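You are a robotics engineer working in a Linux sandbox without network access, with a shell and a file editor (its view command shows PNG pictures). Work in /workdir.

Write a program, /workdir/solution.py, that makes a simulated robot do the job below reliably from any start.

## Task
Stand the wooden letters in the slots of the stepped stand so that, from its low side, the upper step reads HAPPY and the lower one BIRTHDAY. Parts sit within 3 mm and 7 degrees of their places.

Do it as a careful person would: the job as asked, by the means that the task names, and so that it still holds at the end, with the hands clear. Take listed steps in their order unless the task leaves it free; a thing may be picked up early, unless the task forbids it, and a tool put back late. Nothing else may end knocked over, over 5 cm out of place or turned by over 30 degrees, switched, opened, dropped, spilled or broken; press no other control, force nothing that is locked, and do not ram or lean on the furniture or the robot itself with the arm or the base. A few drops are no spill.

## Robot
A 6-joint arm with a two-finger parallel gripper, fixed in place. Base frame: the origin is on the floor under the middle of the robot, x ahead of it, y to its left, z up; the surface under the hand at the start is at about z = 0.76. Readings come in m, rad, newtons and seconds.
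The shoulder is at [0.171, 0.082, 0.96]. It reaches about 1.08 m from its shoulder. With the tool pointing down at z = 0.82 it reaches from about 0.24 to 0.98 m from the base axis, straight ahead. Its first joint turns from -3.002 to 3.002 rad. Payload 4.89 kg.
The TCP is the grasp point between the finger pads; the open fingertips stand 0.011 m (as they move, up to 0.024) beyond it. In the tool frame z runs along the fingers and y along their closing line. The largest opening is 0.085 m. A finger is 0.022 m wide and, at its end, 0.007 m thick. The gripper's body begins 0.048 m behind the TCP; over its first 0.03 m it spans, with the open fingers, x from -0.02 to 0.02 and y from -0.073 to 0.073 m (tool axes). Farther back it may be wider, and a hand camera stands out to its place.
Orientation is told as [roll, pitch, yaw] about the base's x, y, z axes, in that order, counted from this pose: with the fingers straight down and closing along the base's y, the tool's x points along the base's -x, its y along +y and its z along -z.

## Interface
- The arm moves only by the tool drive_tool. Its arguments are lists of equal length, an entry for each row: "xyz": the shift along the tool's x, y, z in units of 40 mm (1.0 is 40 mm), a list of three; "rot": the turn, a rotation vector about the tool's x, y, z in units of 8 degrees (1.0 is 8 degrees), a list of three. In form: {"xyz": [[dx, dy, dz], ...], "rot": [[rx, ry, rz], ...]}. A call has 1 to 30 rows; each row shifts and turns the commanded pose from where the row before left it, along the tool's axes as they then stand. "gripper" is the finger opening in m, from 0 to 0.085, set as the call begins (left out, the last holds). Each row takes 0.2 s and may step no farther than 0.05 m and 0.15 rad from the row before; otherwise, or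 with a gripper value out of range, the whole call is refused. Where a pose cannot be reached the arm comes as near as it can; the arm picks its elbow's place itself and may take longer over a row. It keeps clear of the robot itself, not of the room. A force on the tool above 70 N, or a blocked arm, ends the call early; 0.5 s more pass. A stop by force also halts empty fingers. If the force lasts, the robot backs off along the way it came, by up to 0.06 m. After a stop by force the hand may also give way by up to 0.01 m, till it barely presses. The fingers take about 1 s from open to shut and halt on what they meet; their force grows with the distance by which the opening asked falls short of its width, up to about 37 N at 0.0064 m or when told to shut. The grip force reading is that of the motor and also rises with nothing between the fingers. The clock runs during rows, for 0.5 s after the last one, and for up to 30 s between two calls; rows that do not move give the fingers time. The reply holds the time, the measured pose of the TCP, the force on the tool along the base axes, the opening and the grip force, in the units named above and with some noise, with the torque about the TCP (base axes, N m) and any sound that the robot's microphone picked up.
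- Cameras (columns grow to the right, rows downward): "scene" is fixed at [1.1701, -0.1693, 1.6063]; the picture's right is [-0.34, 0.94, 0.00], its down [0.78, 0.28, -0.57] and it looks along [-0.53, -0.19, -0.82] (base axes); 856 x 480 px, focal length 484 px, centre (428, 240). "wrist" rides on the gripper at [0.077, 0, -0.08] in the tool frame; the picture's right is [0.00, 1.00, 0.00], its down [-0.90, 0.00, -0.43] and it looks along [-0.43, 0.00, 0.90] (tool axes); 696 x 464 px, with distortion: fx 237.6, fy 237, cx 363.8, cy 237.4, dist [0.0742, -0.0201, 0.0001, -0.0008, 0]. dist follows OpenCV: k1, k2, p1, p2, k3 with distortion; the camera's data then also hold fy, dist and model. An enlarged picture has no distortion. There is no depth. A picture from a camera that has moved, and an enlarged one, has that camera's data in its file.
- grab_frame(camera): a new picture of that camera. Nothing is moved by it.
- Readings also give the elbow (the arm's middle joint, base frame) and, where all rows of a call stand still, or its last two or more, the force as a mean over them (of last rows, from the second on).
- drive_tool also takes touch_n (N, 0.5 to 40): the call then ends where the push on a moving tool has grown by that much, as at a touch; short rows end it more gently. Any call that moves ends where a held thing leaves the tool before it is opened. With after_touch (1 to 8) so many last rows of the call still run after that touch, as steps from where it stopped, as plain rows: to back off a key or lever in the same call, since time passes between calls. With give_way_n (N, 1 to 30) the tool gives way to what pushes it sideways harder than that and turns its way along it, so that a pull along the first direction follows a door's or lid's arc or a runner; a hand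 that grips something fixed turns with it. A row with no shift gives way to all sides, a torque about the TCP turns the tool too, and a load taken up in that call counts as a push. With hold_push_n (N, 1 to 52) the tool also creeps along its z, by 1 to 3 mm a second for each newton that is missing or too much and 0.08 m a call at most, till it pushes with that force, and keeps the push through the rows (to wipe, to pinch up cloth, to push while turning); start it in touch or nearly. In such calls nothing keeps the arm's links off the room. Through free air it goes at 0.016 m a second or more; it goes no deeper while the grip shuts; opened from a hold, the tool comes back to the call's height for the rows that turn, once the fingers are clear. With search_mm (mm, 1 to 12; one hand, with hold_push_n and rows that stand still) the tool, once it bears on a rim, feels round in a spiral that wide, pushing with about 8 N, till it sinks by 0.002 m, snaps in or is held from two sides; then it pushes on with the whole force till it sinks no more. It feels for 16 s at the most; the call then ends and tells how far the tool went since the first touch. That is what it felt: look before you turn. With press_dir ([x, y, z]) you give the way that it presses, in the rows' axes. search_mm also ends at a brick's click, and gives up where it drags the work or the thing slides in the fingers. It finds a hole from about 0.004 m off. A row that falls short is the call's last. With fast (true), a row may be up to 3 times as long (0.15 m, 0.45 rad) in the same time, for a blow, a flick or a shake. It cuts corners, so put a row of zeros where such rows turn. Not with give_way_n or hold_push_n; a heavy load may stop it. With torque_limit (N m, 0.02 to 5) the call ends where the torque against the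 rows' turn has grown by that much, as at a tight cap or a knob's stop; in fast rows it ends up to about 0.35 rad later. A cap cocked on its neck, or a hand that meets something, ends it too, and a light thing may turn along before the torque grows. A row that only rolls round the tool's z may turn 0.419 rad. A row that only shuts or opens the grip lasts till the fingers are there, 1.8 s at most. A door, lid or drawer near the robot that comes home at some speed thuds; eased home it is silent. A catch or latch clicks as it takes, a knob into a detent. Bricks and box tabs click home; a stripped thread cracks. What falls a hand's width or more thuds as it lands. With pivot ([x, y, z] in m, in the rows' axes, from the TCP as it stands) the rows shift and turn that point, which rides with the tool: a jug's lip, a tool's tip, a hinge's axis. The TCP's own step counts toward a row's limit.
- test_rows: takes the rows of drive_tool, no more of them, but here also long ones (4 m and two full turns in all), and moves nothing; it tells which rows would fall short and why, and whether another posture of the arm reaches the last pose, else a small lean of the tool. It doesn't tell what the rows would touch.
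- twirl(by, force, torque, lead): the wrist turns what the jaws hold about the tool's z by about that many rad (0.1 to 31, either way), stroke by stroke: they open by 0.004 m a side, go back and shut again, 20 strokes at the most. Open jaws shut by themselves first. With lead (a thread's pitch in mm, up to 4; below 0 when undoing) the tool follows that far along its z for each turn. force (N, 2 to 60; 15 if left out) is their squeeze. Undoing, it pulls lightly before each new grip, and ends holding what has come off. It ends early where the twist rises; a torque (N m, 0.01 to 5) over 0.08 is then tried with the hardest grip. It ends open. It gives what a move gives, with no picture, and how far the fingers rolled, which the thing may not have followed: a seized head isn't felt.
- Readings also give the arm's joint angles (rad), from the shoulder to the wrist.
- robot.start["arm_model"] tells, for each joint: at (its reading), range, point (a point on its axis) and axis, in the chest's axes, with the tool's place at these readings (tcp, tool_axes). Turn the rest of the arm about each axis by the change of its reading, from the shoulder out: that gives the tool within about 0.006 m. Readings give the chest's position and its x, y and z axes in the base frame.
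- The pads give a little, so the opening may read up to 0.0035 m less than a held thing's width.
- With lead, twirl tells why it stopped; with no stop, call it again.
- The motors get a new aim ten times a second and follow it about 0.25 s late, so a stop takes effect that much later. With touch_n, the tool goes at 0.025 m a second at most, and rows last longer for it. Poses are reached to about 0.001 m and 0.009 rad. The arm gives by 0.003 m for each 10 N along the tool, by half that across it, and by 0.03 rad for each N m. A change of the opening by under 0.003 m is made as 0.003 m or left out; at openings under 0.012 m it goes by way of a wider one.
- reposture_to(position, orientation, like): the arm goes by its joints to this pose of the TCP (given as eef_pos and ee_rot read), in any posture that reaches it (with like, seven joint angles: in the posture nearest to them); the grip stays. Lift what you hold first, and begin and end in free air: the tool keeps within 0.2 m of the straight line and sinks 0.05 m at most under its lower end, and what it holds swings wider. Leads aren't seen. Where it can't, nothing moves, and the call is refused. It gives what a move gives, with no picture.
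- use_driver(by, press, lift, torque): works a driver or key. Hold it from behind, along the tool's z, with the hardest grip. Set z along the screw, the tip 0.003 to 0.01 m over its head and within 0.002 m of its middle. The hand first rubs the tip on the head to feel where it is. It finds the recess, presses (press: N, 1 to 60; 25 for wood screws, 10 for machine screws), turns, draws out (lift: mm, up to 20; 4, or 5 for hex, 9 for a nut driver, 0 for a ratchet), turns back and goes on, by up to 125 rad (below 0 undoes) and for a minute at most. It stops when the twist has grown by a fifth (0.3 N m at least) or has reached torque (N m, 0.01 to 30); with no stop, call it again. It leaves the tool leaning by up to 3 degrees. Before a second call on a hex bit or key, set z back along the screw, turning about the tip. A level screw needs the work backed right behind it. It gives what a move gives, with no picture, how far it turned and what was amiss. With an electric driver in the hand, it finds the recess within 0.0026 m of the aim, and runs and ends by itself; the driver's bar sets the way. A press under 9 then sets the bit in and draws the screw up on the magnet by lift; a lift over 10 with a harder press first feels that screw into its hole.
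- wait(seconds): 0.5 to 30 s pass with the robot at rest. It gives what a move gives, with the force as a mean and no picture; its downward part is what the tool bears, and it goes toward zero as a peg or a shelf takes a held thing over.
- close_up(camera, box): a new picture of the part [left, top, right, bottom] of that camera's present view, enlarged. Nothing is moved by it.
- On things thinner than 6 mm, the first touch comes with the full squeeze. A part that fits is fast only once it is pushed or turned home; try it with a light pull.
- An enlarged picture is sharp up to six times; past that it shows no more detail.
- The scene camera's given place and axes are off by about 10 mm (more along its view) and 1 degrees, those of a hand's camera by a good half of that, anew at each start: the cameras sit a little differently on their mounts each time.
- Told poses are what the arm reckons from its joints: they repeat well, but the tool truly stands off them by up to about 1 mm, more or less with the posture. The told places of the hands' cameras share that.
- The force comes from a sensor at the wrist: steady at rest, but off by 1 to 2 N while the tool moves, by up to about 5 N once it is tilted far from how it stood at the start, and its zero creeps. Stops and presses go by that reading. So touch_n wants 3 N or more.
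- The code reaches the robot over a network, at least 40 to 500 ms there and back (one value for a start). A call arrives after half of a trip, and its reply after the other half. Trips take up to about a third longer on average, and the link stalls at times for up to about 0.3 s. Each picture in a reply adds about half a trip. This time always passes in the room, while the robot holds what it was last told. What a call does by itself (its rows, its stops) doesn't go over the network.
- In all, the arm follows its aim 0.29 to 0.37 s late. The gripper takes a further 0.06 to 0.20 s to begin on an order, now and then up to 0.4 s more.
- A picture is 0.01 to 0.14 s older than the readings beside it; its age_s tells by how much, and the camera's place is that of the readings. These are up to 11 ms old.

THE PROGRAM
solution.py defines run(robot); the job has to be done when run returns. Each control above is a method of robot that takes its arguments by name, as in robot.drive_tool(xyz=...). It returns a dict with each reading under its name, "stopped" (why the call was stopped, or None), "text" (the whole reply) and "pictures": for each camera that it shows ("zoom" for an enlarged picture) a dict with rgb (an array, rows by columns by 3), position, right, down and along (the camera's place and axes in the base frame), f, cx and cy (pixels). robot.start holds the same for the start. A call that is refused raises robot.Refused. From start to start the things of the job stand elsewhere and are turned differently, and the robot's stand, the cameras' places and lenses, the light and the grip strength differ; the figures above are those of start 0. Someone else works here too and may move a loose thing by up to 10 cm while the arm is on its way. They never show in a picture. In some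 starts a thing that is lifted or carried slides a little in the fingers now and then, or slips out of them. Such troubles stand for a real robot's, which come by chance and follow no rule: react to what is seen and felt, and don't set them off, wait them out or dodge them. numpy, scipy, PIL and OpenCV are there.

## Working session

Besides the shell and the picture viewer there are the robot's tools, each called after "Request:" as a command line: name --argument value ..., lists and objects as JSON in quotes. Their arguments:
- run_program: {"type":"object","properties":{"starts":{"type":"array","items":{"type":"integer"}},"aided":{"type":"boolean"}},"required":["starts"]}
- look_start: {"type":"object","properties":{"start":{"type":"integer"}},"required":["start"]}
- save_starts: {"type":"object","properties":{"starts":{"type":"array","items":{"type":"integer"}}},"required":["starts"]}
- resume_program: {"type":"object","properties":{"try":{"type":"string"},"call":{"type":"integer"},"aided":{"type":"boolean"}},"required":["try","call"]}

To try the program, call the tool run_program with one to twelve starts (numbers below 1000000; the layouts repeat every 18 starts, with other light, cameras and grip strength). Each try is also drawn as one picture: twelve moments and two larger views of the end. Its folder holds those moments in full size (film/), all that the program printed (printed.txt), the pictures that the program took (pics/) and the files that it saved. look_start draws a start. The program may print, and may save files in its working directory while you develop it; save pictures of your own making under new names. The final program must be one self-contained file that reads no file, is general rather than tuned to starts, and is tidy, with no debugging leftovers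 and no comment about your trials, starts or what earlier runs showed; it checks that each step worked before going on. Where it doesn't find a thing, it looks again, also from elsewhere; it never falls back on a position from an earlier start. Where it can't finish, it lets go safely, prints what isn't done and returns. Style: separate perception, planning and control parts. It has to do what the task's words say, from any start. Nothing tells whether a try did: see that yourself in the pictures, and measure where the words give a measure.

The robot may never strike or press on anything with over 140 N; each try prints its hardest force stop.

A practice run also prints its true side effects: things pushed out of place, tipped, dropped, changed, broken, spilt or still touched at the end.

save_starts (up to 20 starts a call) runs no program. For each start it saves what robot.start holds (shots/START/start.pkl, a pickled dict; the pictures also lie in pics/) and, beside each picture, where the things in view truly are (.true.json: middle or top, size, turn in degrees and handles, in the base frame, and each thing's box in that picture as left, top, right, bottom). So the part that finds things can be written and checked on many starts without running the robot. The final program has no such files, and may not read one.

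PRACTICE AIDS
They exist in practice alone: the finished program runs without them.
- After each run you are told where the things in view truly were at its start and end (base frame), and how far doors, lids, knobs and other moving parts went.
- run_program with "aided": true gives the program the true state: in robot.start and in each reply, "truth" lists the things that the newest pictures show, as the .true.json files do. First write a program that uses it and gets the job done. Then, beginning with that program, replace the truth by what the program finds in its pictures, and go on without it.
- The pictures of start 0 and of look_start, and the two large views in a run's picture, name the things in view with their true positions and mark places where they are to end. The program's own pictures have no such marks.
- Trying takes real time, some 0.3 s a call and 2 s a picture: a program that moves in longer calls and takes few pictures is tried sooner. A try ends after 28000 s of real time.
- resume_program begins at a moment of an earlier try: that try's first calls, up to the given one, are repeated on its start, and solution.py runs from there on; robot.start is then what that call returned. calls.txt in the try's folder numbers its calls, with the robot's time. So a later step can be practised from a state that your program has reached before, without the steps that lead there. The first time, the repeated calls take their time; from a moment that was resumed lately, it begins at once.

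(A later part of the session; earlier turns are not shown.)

```bash
cd /workdir && ls runs/010_start29 && wc runs/010_start29/*.txt && cut -c1-190 runs/010_start29/log.txt | head -150
```

```text
calls.txt
film
film.png
log.txt
pics
printed.txt
solution.py
 1348  5392 30935 runs/010_start29/calls.txt
  898 11030 49233 runs/010_start29/log.txt
   25   298  1445 runs/010_start29/printed.txt
 2271 16720 81613 total
52 calibrated 13 [ 0.7064 -0.2183  0.7587] -132.63 [0.64 0.76 0.83]
52 find standing_sightings missing [] []
52 MOVE Y slot 15 tilt 0 cost 0.7 [ 0.543 -0.107  0.789]
92   refine Y 1 4623 0.84 0.3 -0.1 -0.0 | -0.0 0.0 -0.3
102   held Y 0.76 0.1 -0.6 -0.2 | -0.1 0.4 -0.0
105 >> Setback: the arm was stopped: stopped in row 10: the held thing left the tool; the commanded pose is now the measured one.
130   stand 0.81 0.2 -0.1 0.4 | 0.0 0.0 0.0
130   refine I 2 769 0.84 -0.3 -0.6 -0.0 | -0.0 0.0 -1.0
130   refine B 2 1229 0.76 -0.0 -0.5 -0.1 | -0.0 -0.0 -0.1
130   refine B 2 1229 0.54 0.4 0.8 -0.0 | 0.0 0.0 -0.7
130   refine T 4 1646 0.74 -0.0 -0.3 0.1 | 0.0 0.0 -0.7
130   refine A 2 955 0.79 0.4 -0.5 0.1 | -0.0 0.0 -1.0
130   refine R 4 1797 0.73 0.0 0.2 0.6 | 0.0 -0.0 -0.4
130   refine R 4 1797 0.38 0.3 -0.2 0.4 | -0.0 0.0 -0.8
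130   refine P 4 1783 0.73 -0.1 0.2 0.3 | -0.0 -0.0 0.2
130   refine P 4 1783 0.44 0.3 -0.2 0.5 | 0.0 0.0 -0.3
130   refine P 4 1957 0.67 0.0 0.1 0.3 | -0.0 -0.0 0.1
130   refine P 4 1957 0.45 0.1 -0.3 0.2 | 0.0 0.0 0.0
130   refine H 4 1543 0.7 0.1 0.1 0.2 | -0.0 -0.0 0.3
130 find standing_sightings missing [] []
130 MOVE Y slot 15 tilt 0 cost 0.7 [ 0.556 -0.178  0.79 ]
149   stand 0.81 0.2 -0.0 0.1 | 0.0 -0.0 -0.0
149   refine R 1 1539 0.65 0.5 0.2 -0.0 | 0.0 0.0 -0.3
149   refine P 1 997 0.79 0.3 -1.0 -0.1 | -0.0 -0.0 -1.0
149   refine H 1 1718 0.68 0.5 -0.3 -0.0 | 0.0 -0.0 0.7
149   refine Y 1 4621 0.9 -0.1 0.4 -0.0 | -0.0 -0.0 -0.4
159   held Y 0.77 -0.4 0.2 -0.7 | -0.1 -0.2 0.0
163   held Y 0.83 -0.0 -0.1 -0.2 | -0.2 0.1 0.0
163   stand 0.88 -0.1 -0.4 0.1 | -0.0 -0.0 -0.0
171   lower 20 -> 20.6 -0.4 -0.2 20.6 | -0.2 0.2 -0.1
171   held Y 0.89 0.4 0.4 0.7 | -0.1 0.1 -0.0
171   stand 0.88 0.2 -0.0 0.1 | -0.0 -0.0 -0.0
176   lower -2 -> 0.2 -0.2 0.6 0.2 | -0.1 -0.1 -0.1
180   stand 0.89 0.0 -0.1 0.0 | -0.0 0.0 0.0
180   refine Y 1 3563 0.95 0.3 -0.4 -0.2 | -0.0 0.1 -0.0
180 MOVE B slot 15 tilt 0 cost 0.8 [ 0.411 -0.364  0.79 ]
193   refine T 1 1138 0.72 -0.1 0.0 -0.0 | -0.0 -0.0 1.1
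193   refine P 1 1761 0.51 0.3 0.3 -0.0 | 0.0 0.0 -2.1
193   refine P 1 1290 0.75 -0.0 -0.1 -0.1 | 0.0 0.0 -1.6
193   refine B 1 4607 0.83 0.0 0.4 0.0 | 0.0 -0.0 -0.1
203   held B 0.75 -0.3 -0.5 0.4 | 0.1 -0.2 0.0
209   held B 0.87 -0.3 0.2 -1.8 | -0.0 -0.6 0.0
209   stand 0.89 -0.1 -0.4 0.0 | 0.0 0.0 -0.1
221   lower 20 -> 21.0 -1.0 -0.2 21.0 | 0.2 0.1 -0.1
221   held B 0.84 0.0 0.0 -0.2 | -0.1 -0.0 0.0
226   lower -2 -> 1.0 -0.5 -0.1 1.0 | -0.4 -0.2 -0.0
230   stand 0.88 -0.1 0.0 0.1 | 0.0 0.0 0.0
230   refine B 1 3559 0.95 0.1 -0.2 0.2 | 0.5 0.1 -0.2
230 MOVE A slot 15 tilt 0 cost 1.0 [0.74  0.017 0.79 ]
248   refine I 1 1357 0.81 0.6 0.2 -0.0 | 0.0 -0.0 0.7
248   refine A 1 1127 0.76 0.7 0.3 0.0 | -0.0 -0.0 -0.1
248   refine A 1 4619 0.87 0.0 0.3 0.0 | -0.0 0.0 0.5
262   held A 0.79 0.7 -0.3 -0.8 | -0.0 1.0 -0.0
267   held A 0.84 -0.1 -0.3 0.7 | 0.0 -0.7 -0.0
267   stand 0.83 -0.7 1.1 0.1 | -0.0 0.0 0.0
282   lower 20 -> 19.0 0.3 -0.5 19.0 | -0.2 0.1 -0.1
282   held A 0.74 -4.0 0.4 14.0 | 0.0 -23.5 0.0
282 >> Setback: the A sits too badly in the fingers.
286   held A 0.8 -2.1 -0.4 -15.0 | -0.1 23.9 -0.0
301   lower 15 -> 14.2 0.7 -0.2 14.2 | -0.1 0.2 0.0
301   held A 0.81 -0.3 0.4 0.5 | -0.0 -0.5 0.0
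306   lower -3 -> -0.2 -0.3 0.8 -0.2 | 0.1 0.2 0.0
310   refine A 1 4624 0.84 -0.6 0.7 0.0 | -0.0 0.0 -0.0
332   stand 0.8 0.7 0.0 -0.0 | -0.0 0.0 0.0
332   refine B 2 842 0.8 0.8 -1.2 1.6 | 0.1 0.3 -1.5
332   refine B 2 842 0.64 1.2 0.5 -0.2 | -0.4 1.0 -3.3
332   refine T 4 1554 0.73 -0.1 0.3 -0.1 | 0.0 0.0 0.6
332   refine A 4 1899 0.77 -0.1 0.3 -0.0 | -0.0 -0.0 -0.2
332   refine R 4 1865 0.72 0.1 0.0 -0.4 | 0.0 -0.0 -0.1
332   refine R 4 1865 0.4 0.1 -0.1 -0.1 | -0.0 0.0 0.1
332   refine P 4 1750 0.68 0.1 -0.4 -0.3 | -0.0 -0.0 0.1
332   refine P 4 1750 0.45 0.1 0.3 -0.0 | 0.0 0.0 0.8
332   refine P 4 1762 0.68 -0.2 -0.1 -0.2 | -0.0 -0.0 0.0
332   refine P 4 1762 0.45 0.2 -0.1 -0.0 | -0.0 0.0 0.7
332   refine H 4 1704 0.66 0.2 -0.1 -0.3 | -0.0 -0.0 -0.5
332   refine D 4 1761 0.63 -0.2 -0.1 0.0 | -0.0 0.0 0.2
332   refine D 4 1761 0.54 0.9 0.3 -0.1 | 0.0 0.0 0.6
332   refine Y 4 1854 0.74 0.2 0.5 0.2 | 0.1 -0.1 -0.2
332 MOVE A slot 15 tilt 0 cost 1.0 [0.886 0.081 0.79 ]
349   refine I 1 1588 0.64 0.6 0.3 -0.0 | -0.0 0.0 1.6
349   refine H 1 1462 0.74 0.3 0.4 -0.1 | 0.0 -0.0 0.5
349   refine A 1 4622 0.9 0.4 0.3 0.0 | 0.0 -0.0 0.0
359   held A 0.84 0.4 0.1 -0.5 | 0.0 0.8 0.0
365   held A 0.74 -5.0 -0.1 7.6 | -0.1 -4.6 0.0
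365   stand 0.83 -0.6 -0.1 0.1 | -0.0 -0.0 -0.1
379   lower 20 -> 19.8 -1.0 0.1 19.8 | 0.1 0.5 0.3
379   held A 0.76 1.5 -0.2 -1.2 | -0.0 -21.5 -0.0
388   lower -2 -> 12.8 -0.0 -0.3 12.7 | 0.0 -0.3 0.1
388   held A 0.74 -1.7 -0.3 -2.8 | 0.0 5.9 0.0
397   SEARCH [ 9.2  1.3 -1. ] 
398   held A 0.88 2.5 0.2 -4.0 | 0.1 20.0 -0.0
407   lower -2 -> 9.7 0.1 0.5 9.7 | -0.0 0.2 -0.0
407   held A 0.61 -3.6 -0.1 2.5 | 0.0 -19.3 0.0
416   SEARCH [-3.9 -0.7 -9. ]  it sank and bears again, or is held from t
417   held A 0.78 3.4 0.3 5.3 | -0.0 -12.8 0.0
417 >> Setback: the A sits too badly in the fingers.
422   held A 0.7 -4.3 -0.1 -3.1 | 0.0 12.0 -0.0
438   lower 15 -> 13.4 0.3 0.4 13.4 | -0.2 -0.2 -0.2
438   held A 0.8 2.4 0.1 -4.9 | 0.0 20.3 -0.0
446   lower -3 -> -0.1 0.4 -0.7 -0.1 | -0.1 0.1 -0.2
450   refine A 1 4615 0.88 0.1 -0.5 0.0 | 0.0 0.0 -0.3
473   stand 0.8 1.1 -0.1 -0.0 | -0.0 0.0 -0.0
473   refine B 2 840 0.81 0.6 -1.0 1.4 | 0.3 0.5 -1.5
473   refine B 2 840 0.65 0.8 0.5 -0.0 | -0.3 1.2 -3.9
473   refine T 4 1557 0.73 0.1 0.0 -0.0 | -0.0 0.0 0.2
473   refine A 4 1893 0.77 0.1 -0.0 0.1 | 0.0 -0.0 0.1
473   refine R 4 1863 0.73 0.1 -0.0 0.1 | -0.0 -0.0 0.0
473   refine R 4 1863 0.4 0.3 0.0 0.1 | 0.0 0.0 0.1
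473   refine P 4 1725 0.69 -0.1 0.2 0.1 | 0.0 -0.0 0.3
473   refine P 4 1725 0.53 0.1 -0.4 0.3 | -0.0 0.0 -0.0
473   refine P 4 1761 0.65 0.2 0.1 -0.0 | -0.0 0.0 0.1
473   refine P 4 1761 0.45 -0.1 -0.4 0.1 | 0.0 0.0 0.6
473   refine H 4 1695 0.67 0.0 -0.1 -0.1 | -0.0 0.0 -0.2
473   refine D 4 1770 0.6 -0.1 0.0 0.0 | 0.0 0.0 0.5
473   refine D 4 1770 0.5 0.5 0.1 -0.1 | -0.0 0.0 1.1
473   refine Y 4 1843 0.74 0.1 -0.1 0.0 | 0.1 -0.0 -0.2
473 MOVE I slot 15 tilt 0 cost 1.3 [ 0.891 -0.005  0.79 ]
488   refine I 1 4638 0.84 0.7 0.9 -0.1 | 0.0 0.0 0.6
498   held I 0.58 -0.2 0.4 -0.2 | -0.0 0.3 0.0
504   held I 0.8 -0.9 0.2 -0.6 | 0.0 -0.7 0.0
504   stand 0.81 0.2 -0.8 0.1 | -0.0 0.0 -0.0
519   lower 20 -> 19.1 -0.6 -0.1 19.1 | -0.2 -0.0 0.2
519   held I 0.75 0.4 -0.2 0.7 | 0.0 -0.1 0.0
528   lower -2 -> 0.1 -0.3 0.4 0.1 | 0.1 0.1 0.1
532   stand 0.89 -0.1 0.1 0.2 | -0.0 0.0 0.1
532   refine I 1 3553 0.86 0.0 -0.1 -0.2 | -0.1 -0.1 0.2
532 MOVE H slot 15 tilt 10 cost 1.3 [ 0.977 -0.012  0.79 ]
548   refine Y 1 1276 0.79 0.6 0.2 -0.0 | 0.0 -0.0 0.4
548   refine H 1 4632 0.91 0.4 0.4 -0.1 | 0.0 0.0 0.1
558   held H 0.87 0.1 -0.3 -0.3 | 0.1 0.9 0.0
564   held H 0.83 -0.1 0.1 0.0 | 0.0 -0.2 0.0
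564   stand 0.89 -0.4 0.3 0.2 | -0.0 -0.0 -0.0
575   lower 20 -> 21.2 -2.0 -0.3 21.2 | 0.2 -0.2 0.3
575   held H 0.89 0.6 0.1 0.2 | 0.0 -0.1 -0.0
575   stand 0.88 -0.3 -0.1 0.2 | -0.0 -0.0 0.1
585   lower -2 -> -0.1 0.2 0.5 -0.1 | -0.1 0.1 -0.3
589   stand 0.87 0.1 -0.1 0.1 | -0.0 0.0 -0.0
589   refine H 1 3570 0.9 -0.9 -0.2 -0.1 | -0.1 -0.0 -0.1
589 MOVE R slot 15 tilt 0 cost 1.7 [ 0.625 -0.176  0.79 ]
600   stand 0.74 0.3 0.6 0.1 | 0.0 -0.0 -0.1
600   refine A 1 1796 0.82 -0.3 0.0 -0.0 | -0.0 0.0 -0.1
600   refine A 1 1338 0.83 -0.2 -0.1 0.0 | -0.0 -0.0 0.4
600   refine H 1 1456 0.74 -0.4 0.1 -0.1 | 0.0 0.0 0.7
600   refine R 1 4612 0.92 -0.1 0.1 -0.0 | -0.0 0.0 -0.0
609   held R 0.72 0.6 0.5 0.5 | -0.1 0.2 0.0
616   held R 0.89 -0.1 -0.3 -0.5 | -0.1 0.2 -0.1
616   stand 0.88 -0.0 0.3 0.1 | -0.0 0.0 -0.0
627   lower 20 -> 19.4 0.3 0.3 19.4 | -0.1 -0.1 0.3
627   held R 0.93 0.1 -0.3 0.2 | -0.1 0.0 -0.1
627   stand 0.87 -0.0 -0.3 0.1 | -0.0 -0.0 0.0
```

```bash
cd /workdir && cat runs/010_start29/printed.txt; sed -n '151,900p' runs/010_start29/log.txt | awk '!($2=="refine" && $4>1) && !($2=="refine" && $5<3000)' | cut -c1-170
```

```text
Setback: the arm was stopped: stopped in row 10: the held thing left the tool; the commanded pose is now the measured one.
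Setback: the A sits too badly in the fingers.
Setback: the A sits too badly in the fingers.
Setback: the D does not seem to sit in its slot.
Setback: the D does not seem to sit in its slot.
Setback: the A sits too badly in the fingers.
Setback: the arm was stopped: stopped in row 7: the held thing left the tool; the commanded pose is now the measured one.
Setback: the A sits too badly in the fingers.
Setback: the A sits too badly in the fingers.
Setback: the arm was stopped: stopped in row 5: the held thing left the tool; the commanded pose is now the measured one.
Setback: the T does not seem to sit in its slot.
Setback: the B does not go into its slot.
Setback: the B does not go into its slot.
Setback: the I does not seem to sit in its slot.
Setback: the D is not between the fingers.
Setback: the arm was stopped: stopped in row 10: the held thing left the tool; the commanded pose is now the measured one.
Setback: the A is not where it was.
Setback: the A is not where it was.
Setback: the A is not where it was.
Setback: the A is not where it was.
Setback: the A is not where it was.
Setback: the D is not where it was.
Setback: the D is not where it was.
Setback: the D is not where it was.
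Not done: D on the lower step, H on the upper step, A on the upper step, P on the upper step, Y on the upper step
637   lower -2 -> 0.5 -0.3 -0.2 0.5 | -0.2 -0.2 0.2
640   stand 0.88 -0.2 0.3 0.0 | -0.0 -0.0 -0.1
640   refine R 1 3557 0.93 0.3 0.4 -0.1 | 0.2 -0.3 0.3
640 MOVE D slot 15 tilt 0 cost 1.7 [ 0.464 -0.419  0.79 ]
651   refine D 1 4620 0.9 0.5 -0.0 -0.1 | 0.0 -0.0 -0.8
661   held D 0.66 0.7 -0.4 -0.8 | 0.0 0.8 0.0
668   held D 0.8 0.2 0.3 0.6 | -0.0 -1.5 0.0
668   stand 0.88 0.9 -0.5 0.1 | -0.0 -0.0 0.0
684   lower 20 -> 18.6 -0.6 0.1 18.6 | 0.1 -0.2 0.1
684   held D 0.77 5.8 -0.2 0.5 | -0.1 -23.2 0.1
684   stand 0.85 0.1 -0.2 0.0 | 0.0 -0.0 0.0
693   lower -2 -> 15.1 0.3 -0.5 15.1 | 0.1 0.0 -0.2
693   held D 0.9 -4.9 0.5 1.9 | 0.1 23.0 -0.1
695   held D 0.92 -0.5 -0.6 -1.0 | 0.0 1.5 0.0
695   stand 0.75 -0.6 -0.5 -0.0 | -0.0 0.0 -0.1
705   lower -2 -> 11.0 -0.3 -0.0 11.0 | 0.1 -0.2 -0.2
705   held D 0.72 2.9 -0.1 1.6 | -0.1 -17.1 0.1
713   SEARCH [ -7.5  -0.6 -10.1]  it sank and bears again, or is held from t
717   stand 0.76 0.5 -0.1 0.1 | -0.0 -0.0 -0.2
717   refine D 1 3571 0.95 0.4 0.2 0.0 | -0.1 0.1 -0.1
717 >> Setback: the D does not seem to sit in its slot.
746   stand 0.73 -6.5 0.8 0.2 | 0.0 0.0 -0.0
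746 MOVE D slot 15 tilt 13 cost 2.7 [ 0.645 -0.248  0.807]
763   stand 0.79 0.4 -0.6 0.0 | -0.0 0.0 0.0
763   refine D 1 4626 0.74 5.6 -0.8 -1.3 | -0.5 -0.0 -2.1
774   held D 0.45 -4.7 -0.2 -1.6 | 0.1 12.4 0.0
777   held D 0.83 -3.0 0.3 1.5 | 0.1 1.0 -0.0
777   stand 0.83 0.6 -0.4 0.1 | -0.0 -0.0 -0.0
793   lower 20 -> 20.1 -1.5 -0.5 20.1 | 0.0 -0.4 -0.2
793   held D 0.56 -4.7 -0.8 2.1 | 0.0 1.4 0.0
793   stand 0.86 0.2 -0.4 -0.0 | -0.0 -0.0 0.1
797   lower -2 -> 13.6 -0.2 0.5 13.6 | -0.1 0.3 -0.1
797   held D 0.55 3.7 0.6 -2.4 | 0.1 7.7 -0.0
806   SEARCH [ -2.4  -1.2 -12. ]  it sank and bears again, or is held from t
810   stand 0.85 0.1 0.1 -0.0 | -0.0 0.0 -0.1
810   refine D 1 3573 0.84 -0.5 -0.4 0.1 | -0.0 0.0 -0.2
810 >> Setback: the D does not seem to sit in its slot.
838   stand 0.74 -0.8 0.7 -0.1 | 0.0 -0.0 0.0
838 MOVE A slot 15 tilt 0 cost 1.1 [ 0.534 -0.2    0.79 ]
853   stand 0.75 0.4 -0.3 0.1 | 0.0 -0.0 0.0
853   refine A 1 4618 0.85 -0.3 0.5 -0.0 | -0.0 0.0 -0.0
863   held A 0.8 -0.0 0.2 -0.3 | 0.0 -0.5 0.0
866   held A 0.86 0.1 0.1 0.1 | 0.0 0.1 0.0
866   stand 0.85 0.2 -0.6 0.1 | -0.0 -0.0 -0.0
882   lower 20 -> 19.3 -0.3 0.1 19.3 | -0.1 0.3 -0.2
882   held A 0.78 3.6 0.1 3.2 | 0.0 19.7 0.1
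882   stand 0.84 0.1 0.1 -0.0 | 0.0 0.0 -0.1
882 >> Setback: the A sits too badly in the fingers.
886   held A 0.85 -2.7 -0.3 -4.5 | -0.0 -19.7 -0.1
901   lower 15 -> 13.6 -0.8 0.5 13.6 | -0.2 0.4 0.0
901   held A 0.82 -0.1 -0.2 -0.1 | 0.0 0.1 -0.0
906   lower -3 -> -0.5 -0.3 -0.0 -0.5 | -0.1 -0.2 0.0
910   refine A 1 4594 0.85 0.2 0.4 0.0 | -0.0 -0.0 0.1
938   stand 0.77 -0.1 0.6 -0.0 | -0.0 -0.0 0.1
938 MOVE A slot 15 tilt 0 cost 1.2 [ 0.685 -0.025  0.79 ]
952   refine A 1 4587 0.88 0.5 -0.0 0.0 | 0.0 0.0 -0.6
963   held A 0.81 -0.1 -0.2 -0.3 | -0.0 1.2 0.0
965 >> Setback: the arm was stopped: stopped in row 7: the held thing left the tool; the commanded pose is now the measured one.
988   stand 0.77 0.1 -0.2 0.2 | -0.0 0.0 -0.0
988 find standing_sightings missing [] []
988 MOVE A slot 15 tilt 0 cost 1.2 [ 0.686 -0.024  0.79 ]
1003   refine A 1 4639 0.86 -0.5 0.5 -0.0 | -0.0 -0.0 -0.5
1012   held A 0.8 0.3 0.8 -0.3 | -0.0 -0.7 0.0
1017   held A 0.86 -0.3 -0.4 -0.0 | 0.0 0.4 -0.0
1017   stand 0.82 0.1 -0.5 0.1 | -0.0 -0.0 0.0
1033   lower 20 -> 19.1 -0.4 0.2 19.1 | -0.2 0.1 0.2
1033   held A 0.77 3.8 0.1 3.0 | -0.1 19.3 0.0
1033   stand 0.84 -0.0 0.2 -0.1 | 0.0 0.0 -0.0
1033 >> Setback: the A sits too badly in the fingers.
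1039   held A 0.82 -3.2 -0.3 -3.8 | 0.2 -19.0 0.0
1058   lower 15 -> 13.1 0.4 -0.2 13.1 | 0.0 -0.1 -0.0
1058   held A 0.81 0.7 0.4 -0.3 | 0.0 -0.0 0.0
1062   lower -3 -> -0.0 0.2 -0.0 -0.0 | 0.0 -0.1 -0.0
1066   refine A 1 4609 0.9 0.1 -0.4 0.0 | -0.0 -0.0 0.3
1093   stand 0.78 -0.1 0.6 -0.1 | -0.0 0.0 0.0
1093 MOVE A slot 15 tilt 0 cost 1.1 [ 0.685 -0.025  0.79 ]
1107   refine A 1 4615 0.91 0.0 0.1 -0.0 | -0.0 -0.0 0.0
1117   held A 0.78 -0.0 0.8 0.0 | -0.0 -0.2 0.0
1122   held A 0.84 0.3 -0.4 -0.4 | -0.1 -0.2 -0.0
1122   stand 0.82 -0.2 -0.6 0.1 | -0.0 -0.0 -0.0
1133   lower 20 -> 17.8 -0.3 -0.3 17.8 | 0.3 -0.1 0.2
1133   held A 0.75 -1.2 0.2 -0.3 | -0.0 0.1 0.0
1133   stand 0.84 0.3 0.0 -0.0 | 0.0 0.0 -0.0
1142   lower -2 -> 9.7 -0.3 -0.4 9.7 | -0.1 -0.2 -0.3
1142   held A 0.75 3.8 0.2 7.4 | 0.1 27.5 -0.1
1144   held A 0.78 3.9 -0.2 -3.7 | -0.1 -10.9 0.0
1144   stand 0.86 -0.1 -0.0 0.0 | -0.0 -0.0 -0.1
1144 >> Setback: the A sits too badly in the fingers.
1150   held A 0.81 -3.9 -0.0 -8.1 | -0.1 -15.7 0.0
1167   lower 15 -> 14.9 0.5 0.5 14.9 | -0.0 -0.1 0.3
1167   held A 0.78 0.9 0.4 0.5 | -0.0 0.6 0.0
1176   lower -3 -> 0.2 -0.8 0.1 0.2 | -0.2 -0.1 0.0
1180   refine A 1 4586 0.92 -1.0 -0.3 -0.0 | -0.0 -0.0 -0.4
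1207   stand 0.78 0.3 0.5 0.0 | -0.0 0.0 0.2
1207 MOVE A slot 15 tilt 0 cost 1.1 [ 0.685 -0.026  0.79 ]
1222   refine A 1 4614 0.9 -0.0 0.0 0.0 | -0.0 -0.0 0.1
1233   held A 0.8 -0.1 0.2 -0.3 | -0.0 -0.8 0.0
1235 >> Setback: the arm was stopped: stopped in row 5: the held thing left the tool; the commanded pose is now the measured one.
1263   stand 0.77 -0.3 -0.2 0.1 | -0.0 -0.0 -0.0
1263 find standing_sightings missing [] []
1263 MOVE A slot 15 tilt 0 cost 1.1 [ 0.685 -0.025  0.79 ]
1277   refine A 1 4589 0.91 -0.3 0.4 -0.0 | -0.0 -0.0 -0.3
1287   held A 0.82 0.1 0.1 -0.0 | 0.0 -0.1 0.0
1292   held A 0.87 -0.0 0.0 -0.3 | 0.0 -0.1 0.0
1292   stand 0.86 -0.1 -0.5 0.1 | -0.0 -0.0 0.0
1307   lower 20 -> 18.7 -0.6 -0.3 18.7 | -0.1 0.1 -0.2
1307   held A 0.77 -0.3 0.1 0.0 | 0.0 -0.6 0.0
1307   stand 0.84 0.4 0.2 -0.0 | 0.0 0.0 -0.1
1316   lower -2 -> 0.4 -0.1 0.2 0.4 | 0.0 0.2 -0.0
1319   stand 0.87 -0.3 -0.0 0.0 | -0.0 0.0 -0.0
1319   refine A 1 3549 0.97 0.0 -0.0 0.1 | -0.0 -0.1 -0.0
1319 MOVE T slot 15 tilt 40 cost 5.6 [ 0.56  -0.402  0.79 ]
1327   stand 0.74 -0.4 -0.1 0.1 | 0.0 0.0 0.2
1327   refine T 1 4641 0.96 0.3 0.7 -0.0 | -0.0 0.0 0.2
1337   held T 0.84 4.2 0.1 1.1 | -0.0 -9.0 0.0
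1342   held T 0.84 0.3 0.2 -0.3 | -0.0 -0.1 0.0
1342   stand 0.86 -0.1 -0.4 -0.0 | 0.0 0.0 0.1
1360   lower 20 -> 20.4 0.7 0.3 20.4 | 0.2 -0.2 0.4
1360   held T 0.85 -0.0 -0.2 -0.0 | 0.0 0.1 0.0
1360   stand 0.91 -0.1 0.1 -0.1 | 0.0 -0.0 -0.1
1368   lower -2 -> 10.8 0.2 -0.7 10.8 | -0.1 -0.2 0.0
1368   held T 0.85 0.1 -0.1 0.0 | 0.0 -0.0 0.0
1383   SEARCH [11.   3.3 -6.7] 
1385   held T 0.9 -1.8 0.5 -2.3 | -0.0 4.4 0.0
1385   stand 0.77 6.9 -2.7 -0.0 | 0.0 -0.0 0.3
1393   lower -2 -> 10.2 -0.1 0.1 10.2 | -0.0 -0.1 -0.0
1393   held T 0.89 2.4 0.2 -0.2 | -0.0 -4.7 0.0
1411   SEARCH [ 10.3   0.3 -12. ] 
1415   stand 0.75 -7.3 -1.0 -0.0 | 0.0 -0.0 0.3
1415   refine T 1 3596 0.83 -0.9 0.7 0.2 | 0.2 0.0 0.2
1415 >> Setback: the T does not seem to sit in its slot.
1440   stand 0.54 1.7 0.7 -0.2 | 0.0 0.0 0.3
1440 find standing_sightings missing ['B', 'I', 'R', 'T', 'D', 'H'] []
1440 find fallen_sightings missing [] [('D', [0.994, -0.397, 0.812], 121), ('T', [0.7, -0.183, 0.811], 21), ('R', [0.728, -0.154, 0.81], 10)]
1440 MOVE B slot 15 tilt 1 cost 1.1 [ 0.784 -0.091  0.808]
1477   refine B 1 4618 0.86 0.2 0.4 -0.0 | -0.0 0.0 0.2
1487   held B 0.33 2.8 0.5 2.1 | -0.1 -19.3 0.0
1490   held B 0.67 -3.3 -0.1 -1.4 | -0.0 19.3 -0.0
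1490   stand 0.6 -0.0 0.3 0.1 | -0.0 0.0 -0.0
1507   lower 20 -> 18.7 0.5 0.1 18.7 | -0.1 -0.0 0.2
1507   held B 0.73 -0.1 0.2 -0.1 | -0.0 0.3 0.0
1515   lower -2 -> 12.8 -0.4 -0.6 12.8 | -0.5 0.1 0.2
1515   held B 0.73 -0.0 -0.0 -0.1 | 0.0 -0.4 -0.0
1533   SEARCH [ 0.1  0.1 -0.1] 
1534   held B 0.78 -0.3 -0.3 -0.2 | 0.0 0.1 0.0
1543   lower -2 -> 12.4 0.6 0.2 12.4 | -0.1 -0.1 -0.3
1543   held B 0.73 0.1 -0.0 0.0 | -0.0 0.1 -0.0
1561   SEARCH [-0.6 -0.8  0.1] 
1563   held B 0.71 0.4 0.2 0.5 | 0.0 -0.1 -0.0
1569   lower -2 -> 12.8 0.1 0.5 12.8 | 0.2 -0.3 0.0
1569   held B 0.74 -0.1 0.1 -0.0 | 0.0 0.0 -0.0
1587   SEARCH [-0.5 -2.   0. ] 
1588 >> Setback: the B does not go into its slot.
1591   held B 0.75 -0.4 -0.0 -0.7 | 0.0 -0.6 0.0
1603   lower 15 -> 15.7 -0.5 0.0 15.7 | 0.2 -0.2 -0.2
1603   held B 0.85 0.3 -0.0 0.2 | 0.0 0.6 0.0
1608   lower -3 -> 0.2 0.1 -0.1 0.2 | -0.0 -0.1 -0.2
1612   refine B 1 4616 0.84 0.2 -0.3 0.0 | 0.0 -0.0 -0.2
1636   stand 0.56 0.5 0.2 -0.1 | 0.0 0.0 -0.0
1636 find standing_sightings missing ['D'] [('T', [0.7, -0.183, 0.811], 21), ('R', [0.727, -0.154, 0.809], 7)]
1636 find fallen_sightings missing [] [('T', [0.7, -0.183, 0.811], 21), ('R', [0.727, -0.154, 0.809], 7), ('D', [0.823, -0.233, 0.901], 46)]
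1636 MOVE B slot 15 tilt 0 cost 0.6 [0.835 0.05  0.79 ]
1656   refine B 1 4583 0.88 0.1 -0.7 0.0 | 0.0 -0.0 0.2
1666   held B 0.84 0.2 -0.6 0.1 | 0.1 -0.1 0.0
1669   held B 0.9 -1.0 -0.1 0.2 | 0.1 -0.2 0.0
1677   lower 20 -> 19.0 -1.0 -0.0 19.0 | -0.2 -0.0 -0.2
1677   held B 0.91 0.4 0.2 0.1 | 0.0 -0.1 -0.0
1685   lower -2 -> 12.8 -0.3 0.3 12.8 | 0.3 0.2 -0.2
1685   held B 0.87 -0.0 0.1 0.1 | -0.0 0.1 0.0
1703   SEARCH [ 1.1  1.7 -0.4] 
1705   held B 0.9 -0.2 -0.1 0.0 | -0.1 0.1 0.0
1711   lower -2 -> 12.8 -0.3 -0.2 12.8 | -0.3 0.1 0.2
1711   held B 0.7 -0.0 0.2 0.0 | -0.0 -0.1 -0.0
1729   SEARCH [-0.9 -0.2 -0.2] 
1731   held B 0.9 0.2 0.2 -0.1 | -0.0 0.1 -0.0
1740   lower -2 -> 12.5 -0.4 -0.1 12.5 | -0.2 0.5 -0.3
1740   held B 0.69 -0.2 -0.5 0.4 | -0.0 -0.2 0.0
1757   SEARCH [ 0.4 -0.1 -0.1] 
1759 >> Setback: the B does not go into its slot.
1762   held B 0.87 0.5 0.1 -0.3 | 0.0 -0.2 -0.0
1770   lower 15 -> 15.9 -0.2 0.1 15.9 | -0.0 -0.0 0.2
1770   held B 0.85 0.2 -0.0 -0.1 | 0.0 -0.0 -0.0
1775   lower -3 -> 0.5 -0.5 0.1 0.5 | 0.4 -0.0 0.2
1778   refine B 1 4625 0.89 -0.4 0.4 0.0 | 0.0 -0.0 0.3
1808   stand 0.56 0.6 0.6 -0.0 | 0.0 0.0 -0.2
1808 MOVE I slot 15 tilt 0 cost 2.8 [ 0.755 -0.125  0.807]
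1826   stand 0.6 4.5 -0.4 0.0 | -0.0 0.0 -0.0
1826   refine I 1 4612 0.87 0.2 0.3 -0.0 | -0.0 0.0 -0.1
1836   held I 0.37 4.6 0.0 -5.4 | -0.0 11.9 -0.1
1840   held I 0.73 -5.4 0.0 4.0 | 0.1 -12.1 0.0
1840   stand 0.61 5.1 -0.1 -0.0 | -0.0 0.0 0.0
1853   lower 20 -> 20.0 -0.2 -0.7 20.0 | -0.1 0.2 -0.1
1853   held I 0.64 0.5 0.0 -0.2 | 0.0 -0.4 -0.1
1853   stand 0.72 0.1 -0.0 -0.1 | -0.0 -0.0 0.0
1861   lower -2 -> 11.8 -0.1 -0.5 11.8 | -0.1 -0.2 -0.1
1861   held I 0.53 4.5 -0.2 -2.7 | 0.1 -2.7 0.0
1870   SEARCH [ -5.4   1.7 -11.3]  it sank and bears again, or is held from t
1874   stand 0.63 -4.3 -0.0 0.0 | -0.0 0.0 0.0
1874   refine I 1 3558 0.77 -2.8 -0.7 -0.2 | 0.0 0.2 -0.0
1874 >> Setback: the I does not seem to sit in its slot.
1896   stand 0.52 3.4 -0.5 0.0 | 0.0 0.0 -0.1
1896 find standing_sightings missing ['I', 'D'] [('T', [0.7, -0.184, 0.811], 19), ('R', [0.727, -0.155, 0.809], 6)]
1896 find fallen_sightings missing [] [('T', [0.7, -0.184, 0.811], 19), ('R', [0.727, -0.155, 0.809], 6), ('D', [0.841, -0.249, 0.89], 44)]
1896 MOVE I slot 15 tilt 0 cost 2.4 [ 0.754 -0.124  0.807]
1934   refine I 1 4617 0.92 -0.1 -0.3 -0.0 | 0.0 -0.0 -0.3
1944   held I 0.76 0.4 -0.4 -0.4 | -0.0 0.8 0.0
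1947   held I 0.83 -0.1 -0.2 0.1 | -0.0 -1.1 0.0
1947   stand 0.85 7.8 -0.7 0.0 | -0.0 0.0 -0.0
1963   lower 20 -> 19.5 -0.7 -0.7 19.5 | -0.1 0.2 -0.1
1963   held I 0.82 0.2 0.4 -0.3 | -0.0 0.6 0.0
1963   stand 0.84 0.0 -0.2 0.1 | -0.0 0.0 -0.1
1970   lower -2 -> -0.4 -0.3 -0.1 -0.4 | -0.2 0.3 -0.1
1974   stand 0.88 0.0 -0.2 0.1 | -0.0 0.0 -0.0
1974   refine I 1 3565 0.9 0.8 0.3 0.4 | 0.3 -0.2 -0.0
1974 MOVE H slot 15 tilt 0 cost 2.9 [ 0.665 -0.222  0.807]
1987   stand 0.78 0.1 1.0 -0.1 | 0.0 -0.0 0.2
1987   refine H 1 4613 0.9 -0.1 -0.4 -0.0 | 0.0 -0.0 0.1
1997   held H 0.74 2.7 -0.5 -1.8 | 0.0 -1.3 0.0
2000   held H 0.85 -2.3 0.1 1.5 | 0.1 1.5 0.0
2000   stand 0.85 -0.0 0.8 0.1 | -0.0 -0.0 0.1
2012   lower 20 -> 20.7 -0.5 0.8 20.7 | -0.2 0.1 0.2
2012   held H 0.88 0.2 -0.2 -0.0 | 0.0 -0.1 -0.0
2012   stand 0.85 0.2 -0.2 -0.0 | -0.0 -0.0 -0.0
2018   lower -2 -> -0.4 0.2 0.2 -0.4 | 0.3 0.2 0.2
2022   stand 0.78 0.0 0.2 0.1 | -0.0 -0.0 -0.1
2022   refine H 1 3558 0.91 -0.4 0.4 -0.1 | -0.0 -0.1 -0.0
2022 MOVE T slot 15 tilt 19 cost 2.8 [ 0.7   -0.184  0.811]
2037   stand 0.73 -0.3 0.4 -0.0 | -0.0 0.0 0.2
2037   refine T 1 4637 0.93 -0.0 0.1 0.0 | -0.1 0.0 0.3
2048   held T 0.83 0.5 -0.2 -0.5 | -0.1 0.8 0.1
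2051   held T 0.81 0.3 0.1 0.3 | 0.0 -1.1 0.0
2051   stand 0.83 -0.7 0.2 0.1 | -0.0 0.0 0.1
2064   lower 20 -> 19.9 -1.5 -0.2 19.9 | 0.4 0.0 0.4
2064   held T 0.69 -4.5 -0.2 2.9 | -0.0 3.5 0.0
2064   stand 0.85 0.2 0.2 0.1 | -0.0 -0.0 0.1
2073   lower -2 -> 13.8 -0.1 0.2 13.8 | -0.3 -0.0 0.2
2073   held T 0.67 3.5 -0.2 -2.3 | -0.0 -3.0 0.0
2088   SEARCH [ 2.5  7.9 -0.4] 
2089   held T 0.73 1.0 0.5 -0.7 | 0.1 0.2 0.0
2089   stand 0.74 -2.4 -6.7 0.0 | -0.0 -0.0 0.8
2096   lower -2 -> -0.6 0.2 0.2 -0.6 | -0.1 0.1 0.1
2100   stand 0.84 0.3 0.1 0.0 | -0.0 -0.0 0.5
2100   refine T 1 3554 0.86 -0.7 -0.2 -0.2 | -0.1 -0.1 -0.0
2100 MOVE B slot 15 tilt 10 cost 0.9 [0.836 0.05  0.79 ]
2111   refine B 1 4609 0.87 0.3 -0.5 0.0 | 0.0 -0.0 0.4
2121   held B 0.87 -0.2 -0.6 0.3 | -0.1 -0.4 0.0
2125   held B 0.92 -0.2 0.4 -0.0 | -0.1 0.3 0.0
2125   stand 0.86 0.5 -0.9 0.1 | -0.0 0.0 0.0
2140   lower 20 -> 19.1 1.5 0.1 19.1 | -0.4 -0.0 0.1
2140   held B 0.5 0.3 -0.0 -1.4 | 0.1 -3.8 0.0
2146   lower -2 -> 0.5 -0.2 -0.0 0.5 | -0.0 0.3 0.1
2150   stand 0.91 -0.2 -0.3 0.1 | -0.0 0.0 -0.0
2150   refine B 1 3571 0.94 -0.0 -0.1 0.2 | 0.1 -0.3 0.1
2150 MOVE D park 35 tilt 43 cost 3.2 [ 0.841 -0.249  0.89 ]
2164   refine D 1 4604 0.51 2.3 -0.5 2.0 | -2.3 -0.8 2.4
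2174 >> Setback: the D is not between the fingers.
2199   stand 0.64 -0.1 1.0 0.1 | 0.0 -0.0 0.1
2199 find standing_sightings missing ['R', 'D'] []
2199 find fallen_sightings missing [] [('D', [1.1, -0.308, 0.803], 132), ('R', [0.727, -0.146, 0.808], 15)]
2199 MOVE R slot 15 tilt 15 cost 3.3 [ 0.727 -0.146  0.808]
2236   refine R 1 4642 0.65 4.9 -0.9 1.3 | 0.0 -0.0 -0.2
2246   held R 0.82 3.8 -0.3 -0.1 | -0.1 -13.5 0.0
2249   held R 0.91 -0.5 -0.2 0.0 | -0.0 0.1 -0.0
2249   stand 0.81 0.3 3.4 0.1 | -0.0 0.0 -0.7
2261   lower 20 -> 20.7 2.1 0.3 20.7 | 0.2 -0.0 0.0
2261   held R 0.92 0.2 -0.0 0.4 | -0.0 -0.0 -0.0
2261   stand 0.89 -0.1 -0.2 0.0 | -0.0 0.0 -0.1
2270   lower -2 -> 0.3 -0.2 -0.3 0.3 | -0.4 0.1 -0.3
2274   stand 0.89 -0.1 0.2 -0.0 | -0.0 -0.0 0.0
2274   refine R 1 3575 0.97 -0.0 0.1 -0.1 | 0.4 -0.2 0.1
2274 MOVE A park 15 tilt 0 cost 0.4 [ 0.535 -0.2    0.79 ]
2284   refine A 1 4613 0.85 0.4 -0.3 0.0 | -0.0 0.0 -0.2
2295   held A 0.82 0.1 -0.2 -0.1 | 0.1 0.5 -0.0
2298   held A 0.85 0.3 -0.2 -0.6 | 0.1 -0.1 -0.0
2305   lower 15 -> 14.2 1.3 0.1 14.2 | -0.1 -0.0 -0.1
2305   held A 0.87 -0.1 -0.1 0.7 | 0.1 -0.0 -0.0
2310   lower -3 -> -0.0 -0.3 0.0 -0.0 | 0.2 0.3 -0.1
2314   refine A 1 4609 0.86 -0.5 0.3 0.0 | -0.0 0.0 0.1
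2314 MOVE P slot 15 tilt 0 cost 0.5 [ 0.437 -0.246  0.79 ]
2337   stand 0.63 0.1 0.0 0.3 | 0.0 -0.0 -0.2
2337 MOVE P slot 15 tilt 0 cost 0.5 [ 0.436 -0.246  0.79 ]
2348   refine P 1 4598 0.88 0.0 -0.8 -0.1 | 0.0 0.0 -0.4
2358   held P 0.8 0.2 -0.3 -0.4 | 0.1 -0.2 0.0
2361 >> Setback: the arm was stopped: stopped in row 10: the held thing left the tool; the commanded pose is now the measured one.
2390   stand 0.76 0.1 0.2 0.3 | -0.0 -0.0 0.1
2390 find standing_sightings missing ['P'] [('D', [1.1, -0.308, 0.803], 132)]
2390 find fallen_sightings missing [] [('D', [1.1, -0.308, 0.803], 132), ('P', [0.561, -0.173, 0.766], 90)]
2390 MOVE P park 62 tilt 20 cost 4.7 [ 0.561 -0.173  0.766]
2422 >> Setback: the A is not where it was.
2447   stand 0.74 -0.2 -0.4 0.1 | 0.0 -0.0 -0.0
2447 MOVE P park 62 tilt 20 cost 4.7 [ 0.561 -0.173  0.767]
2458 >> Setback: the A is not where it was.
2483   stand 0.74 0.1 0.3 0.3 | 0.0 -0.0 0.0
2483 MOVE P park 62 tilt 21 cost 4.6 [ 0.561 -0.173  0.767]
2495 >> Setback: the A is not where it was.
2520   stand 0.74 0.1 -0.2 0.2 | 0.0 -0.0 0.0
2520 MOVE P park 62 tilt 20 cost 4.7 [ 0.561 -0.173  0.767]
2531 >> Setback: the A is not where it was.
2556   stand 0.75 -0.1 0.1 0.2 | 0.0 0.0 0.0
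2556 MOVE P park 62 tilt 21 cost 4.7 [ 0.561 -0.173  0.767]
2567 >> Setback: the A is not where it was.
2592   stand 0.74 -0.1 -0.2 0.1 | 0.0 -0.0 -0.0
2592 MOVE P park 62 tilt 20 cost 4.7 [ 0.561 -0.173  0.767]
2604   refine P 1 4609 0.72 0.0 0.0 -0.3 | 0.0 0.1 -0.0
2615   held P 0.47 -0.5 -1.3 -0.7 | 0.1 0.1 -1.4
2619   held P 0.85 0.3 0.4 -0.0 | 0.0 0.1 0.4
2632   lower 15 -> 13.3 1.3 13.3 0.2 | 0.1 0.0 -0.1
2632   held P 0.83 0.3 0.2 -0.1 | 0.0 0.0 0.3
2641   lower -3 -> -0.2 -0.1 -0.2 0.0 | 0.1 0.0 0.2
2645   refine P 1 4633 0.8 -0.1 0.0 0.1 | 0.0 0.0 0.0
2645 MOVE H slot 15 tilt 0 cost 0.6 [ 0.644 -0.121  0.79 ]
2669   stand 0.62 -0.1 0.1 0.2 | 0.0 0.0 0.0
2669 find standing_sightings missing ['D'] [('P', [0.685, -0.025, 0.767], 89)]
2669 find fallen_sightings missing [] [('P', [0.685, -0.025, 0.767], 89), ('D', [0.564, -0.274, 0.774], 133)]
2669 MOVE P park 15 tilt 0 cost 0.4 [ 0.501 -0.354  0.79 ]
2703   refine P 1 4622 0.91 0.1 -0.0 -0.1 | -0.0 0.0 -0.3
2713   held P 0.85 0.4 -0.5 -0.3 | 0.1 0.8 0.0
2716   held P 0.85 0.3 0.2 0.0 | 0.1 -0.4 0.0
2724   lower 15 -> 16.0 0.3 0.3 16.0 | 0.0 0.2 0.4
2724   held P 0.82 -0.2 -0.0 -5.1 | -0.0 1.2 -0.0
2732   lower -3 -> -0.2 -0.1 0.3 -0.2 | -0.2 -0.1 -0.3
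2736   refine P 1 4625 0.92 0.2 0.2 -0.1 | -0.0 0.0 -0.3
2736 MOVE H slot 15 tilt 0 cost 0.6 [ 0.644 -0.121  0.79 ]
2761   stand 0.63 -0.1 0.0 0.2 | 0.0 -0.0 -0.1
2761 MOVE H slot 15 tilt 0 cost 0.6 [ 0.644 -0.121  0.79 ]
2774 >> Setback: the D is not where it was.
2796   stand 0.74 0.1 0.4 0.3 | 0.0 0.0 0.1
2796 MOVE P slot 15 tilt 0 cost 0.8 [ 0.435 -0.325  0.789]
2826   stand 0.62 0.0 -0.3 0.3 | 0.0 -0.0 0.0
2826 MOVE P slot 15 tilt 0 cost 0.8 [ 0.435 -0.325  0.789]
2839   refine P 1 4623 0.91 0.4 -0.3 -0.1 | -0.0 0.0 -0.5
2852   held P 0.84 0.2 -0.8 -0.3 | -0.1 0.7 0.1
2858   held P 0.82 1.3 0.5 -3.2 | 0.1 0.7 -0.0
2858   stand 0.71 0.2 -0.0 0.0 | 0.0 -0.0 -0.1
2870   lower 20 -> 20.6 0.7 0.8 20.6 | 0.0 -0.0 0.0
2870   held P 0.87 -0.9 -0.5 0.5 | 0.1 0.0 -0.0
2870   stand 0.66 -0.3 -0.4 0.1 | 0.0 -0.0 0.1
2880   lower -2 -> 0.0 -0.4 -0.8 0.0 | 0.2 0.1 0.4
2884   stand 0.71 0.2 0.0 -0.0 | 0.0 0.0 0.0
2884   refine P 1 3556 0.91 0.9 0.4 0.5 | -0.0 -0.2 0.3
2884 MOVE H slot 15 tilt 0 cost 0.6 [ 0.644 -0.121  0.79 ]
2893 >> Setback: the D is not where it was.
2915   stand 0.7 -0.0 0.8 -0.1 | 0.0 0.0 0.0
2915 MOVE A slot 15 tilt 0 cost 0.5 [ 0.531 -0.17   0.789]
2926   stand 0.75 -0.2 -0.5 0.1 | -0.0 -0.0 0.0
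2926 >> Setback: the D is not where it was.
2948   stand 0.72 -0.2 -0.3 0.1 | -0.0 -0.0 0.1
2948 find standing_sightings missing ['D'] [('P', [0.685, -0.025, 0.767], 90)]
2948 find fallen_sightings missing ['D'] [('P', [0.685, -0.025, 0.767], 90)]
3002   stand 0.75 0.3 0.3 -0.0 | 0.0 0.0 -0.1
3002 find standing_sightings missing ['D'] [('P', [0.686, -0.025, 0.766], 90)]
3002 find fallen_sightings missing ['D'] [('P', [0.686, -0.025, 0.766], 90)]
3058   stand 0.74 -0.4 0.0 -0.2 | 0.0 -0.0 -0.0
3058 find standing_sightings missing ['D'] [('P', [0.686, -0.025, 0.766], 90)]
3058 find fallen_sightings missing [] [('P', [0.686, -0.025, 0.766], 90), ('D', [0.534, -0.92, 0.768], 118)]
3058 >> Not done: D on the lower step, H on the upper step, A on the upper step, P on the upper step, Y on the upper step
```

View /workdir/runs/010_start29/film.png

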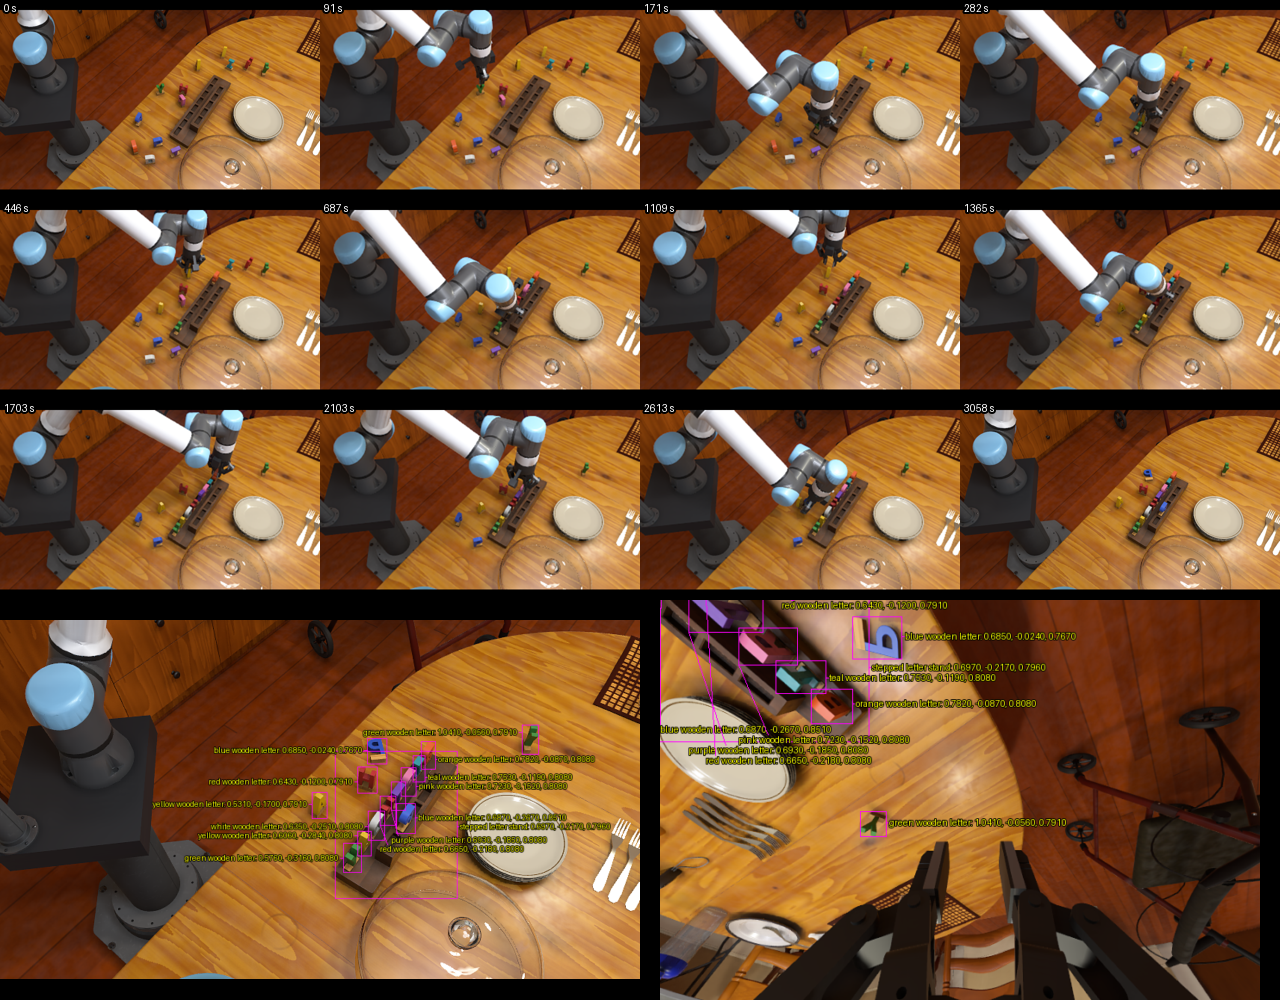

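```bash
cd /workdir && sed -n '40,135p' runs/010_start29/calls.txt | tr '\n' ';' ; ls runs/010_start29/pics | wc -l; ls runs/010_start29/pics | head -8; cat runs/010_start29/pics/$(ls runs/010_start29/pics | sed -n 101p)
```

```text
40 90.7 s drive_tool;41 92.0 s drive_tool;42 92.2 s close_up;43 92.4 s close_up;44 94.2 s drive_tool;45 100.1 s drive_tool;46 101.9 s drive_tool;47 102.0 s close_up;48 105.0 s drive_tool;49 106.8 s drive_tool;50 108.8 s drive_tool;51 112.2 s drive_tool;52 112.3 s close_up;53 112.5 s close_up;54 116.9 s drive_tool;55 117.1 s close_up;56 117.3 s close_up;57 124.1 s drive_tool;58 124.2 s close_up;59 124.5 s close_up;60 129.6 s drive_tool;61 129.7 s close_up;62 129.9 s close_up;63 143.0 s drive_tool;64 149.0 s drive_tool;65 149.2 s close_up;66 149.7 s close_up;67 151.4 s drive_tool;68 157.4 s drive_tool;69 159.4 s drive_tool;70 159.5 s close_up;71 163.0 s drive_tool;72 163.1 s close_up;73 163.7 s close_up;74 165.3 s drive_tool;75 170.7 s drive_tool;76 170.8 s close_up;77 171.4 s close_up;78 173.0 s drive_tool;79 176.4 s drive_tool;80 178.1 s drive_tool;81 180.3 s drive_tool;82 180.4 s close_up;83 188.9 s drive_tool;84 192.9 s drive_tool;85 193.0 s close_up;86 193.6 s close_up;87 195.2 s drive_tool;88 201.1 s drive_tool;89 202.9 s drive_tool;90 203.0 s close_up;91 209.0 s drive_tool;92 209.2 s close_up;93 209.6 s close_up;94 211.2 s drive_tool;95 212.6 s drive_tool;96 213.9 s drive_tool;97 215.3 s drive_tool;98 220.9 s drive_tool;99 221.0 s close_up;100 221.6 s close_up;101 223.1 s drive_tool;102 226.4 s drive_tool;103 228.0 s drive_tool;104 230.2 s drive_tool;105 230.3 s close_up;106 239.3 s drive_tool;107 246.2 s drive_tool;108 248.5 s drive_tool;109 248.7 s close_up;110 249.2 s close_up;111 250.9 s drive_tool;112 252.2 s drive_tool;113 253.6 s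 drive_tool;114 259.6 s drive_tool;115 261.6 s drive_tool;116 261.7 s close_up;117 266.9 s drive_tool;118 267.0 s close_up;119 267.6 s close_up;120 269.1 s drive_tool;121 270.5 s drive_tool;122 271.9 s drive_tool;123 273.2 s drive_tool;124 280.0 s drive_tool;125 282.4 s drive_tool;126 282.5 s close_up;127 283.2 s close_up;128 286.4 s drive_tool;129 286.6 s close_up;130 288.9 s drive_tool;131 290.3 s drive_tool;132 291.6 s drive_tool;133 293.0 s drive_tool;134 299.8 s drive_tool;135 301.3 s drive_tool;1150
000_scene.json
000_scene.png
000_wrist.json
000_wrist.png
002_zoom.json
002_zoom.png
003_zoom.json
003_zoom.png
{"position": [0.8305, -0.0211, 0.9694], "right": [0.7558, -0.6549, 0.0016], "down": [-0.5595, -0.6445, 0.5211], "along": [-0.3402, -0.3947, -0.8535], "f": 650.4, "cx": 347.0, "cy": 259.0, "age_s": 0.117}
```

```bash
cd /workdir && cat > dev/mont.py <<'E'
import sys,cv2,numpy as np,glob
run=sys.argv[1]; ids=sys.argv[2].split(','); cols=int(sys.argv[3]) if len(sys.argv)>3 else 3
w=int(sys.argv[4]) if len(sys.argv)>4 else 464
ims=[]
for i in ids:
    f=glob.glob(f'runs/{run}*/pics/{int(i):03d}_*.png')[0]
    im=cv2.imread(f); im=cv2.resize(im,(w,w*2//3),interpolation=cv2.INTER_AREA); cv2.putText(im,i,(4,18),0,0.6,(255,255,255),2); ims.append(im)
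while len(ims)%cols: ims.append(ims[0]*0)
cv2.imwrite('view/m.png',np.vstack([np.hstack(ims[i:i+cols]) for i in range(0,len(ims),cols)]))
E
python3 dev/mont.py 010 110,116,118,119,126,127 3
```

```text
Traceback (most recent call last):
  File "/workdir/dev/mont.py", line 6, in <module>
    f=glob.glob(f'runs/{run}*/pics/{int(i):03d}_*.png')[0]
      ~~~~~~~~~~~~~~~~~~~~~~~~~~~~~~~~~~~~~~~~~~~~~~~~~^^^
IndexError: list index out of range
```

View /workdir/view/m.png

```text
The path /workdir/view/m.png does not exist. Please provide a valid path.
```

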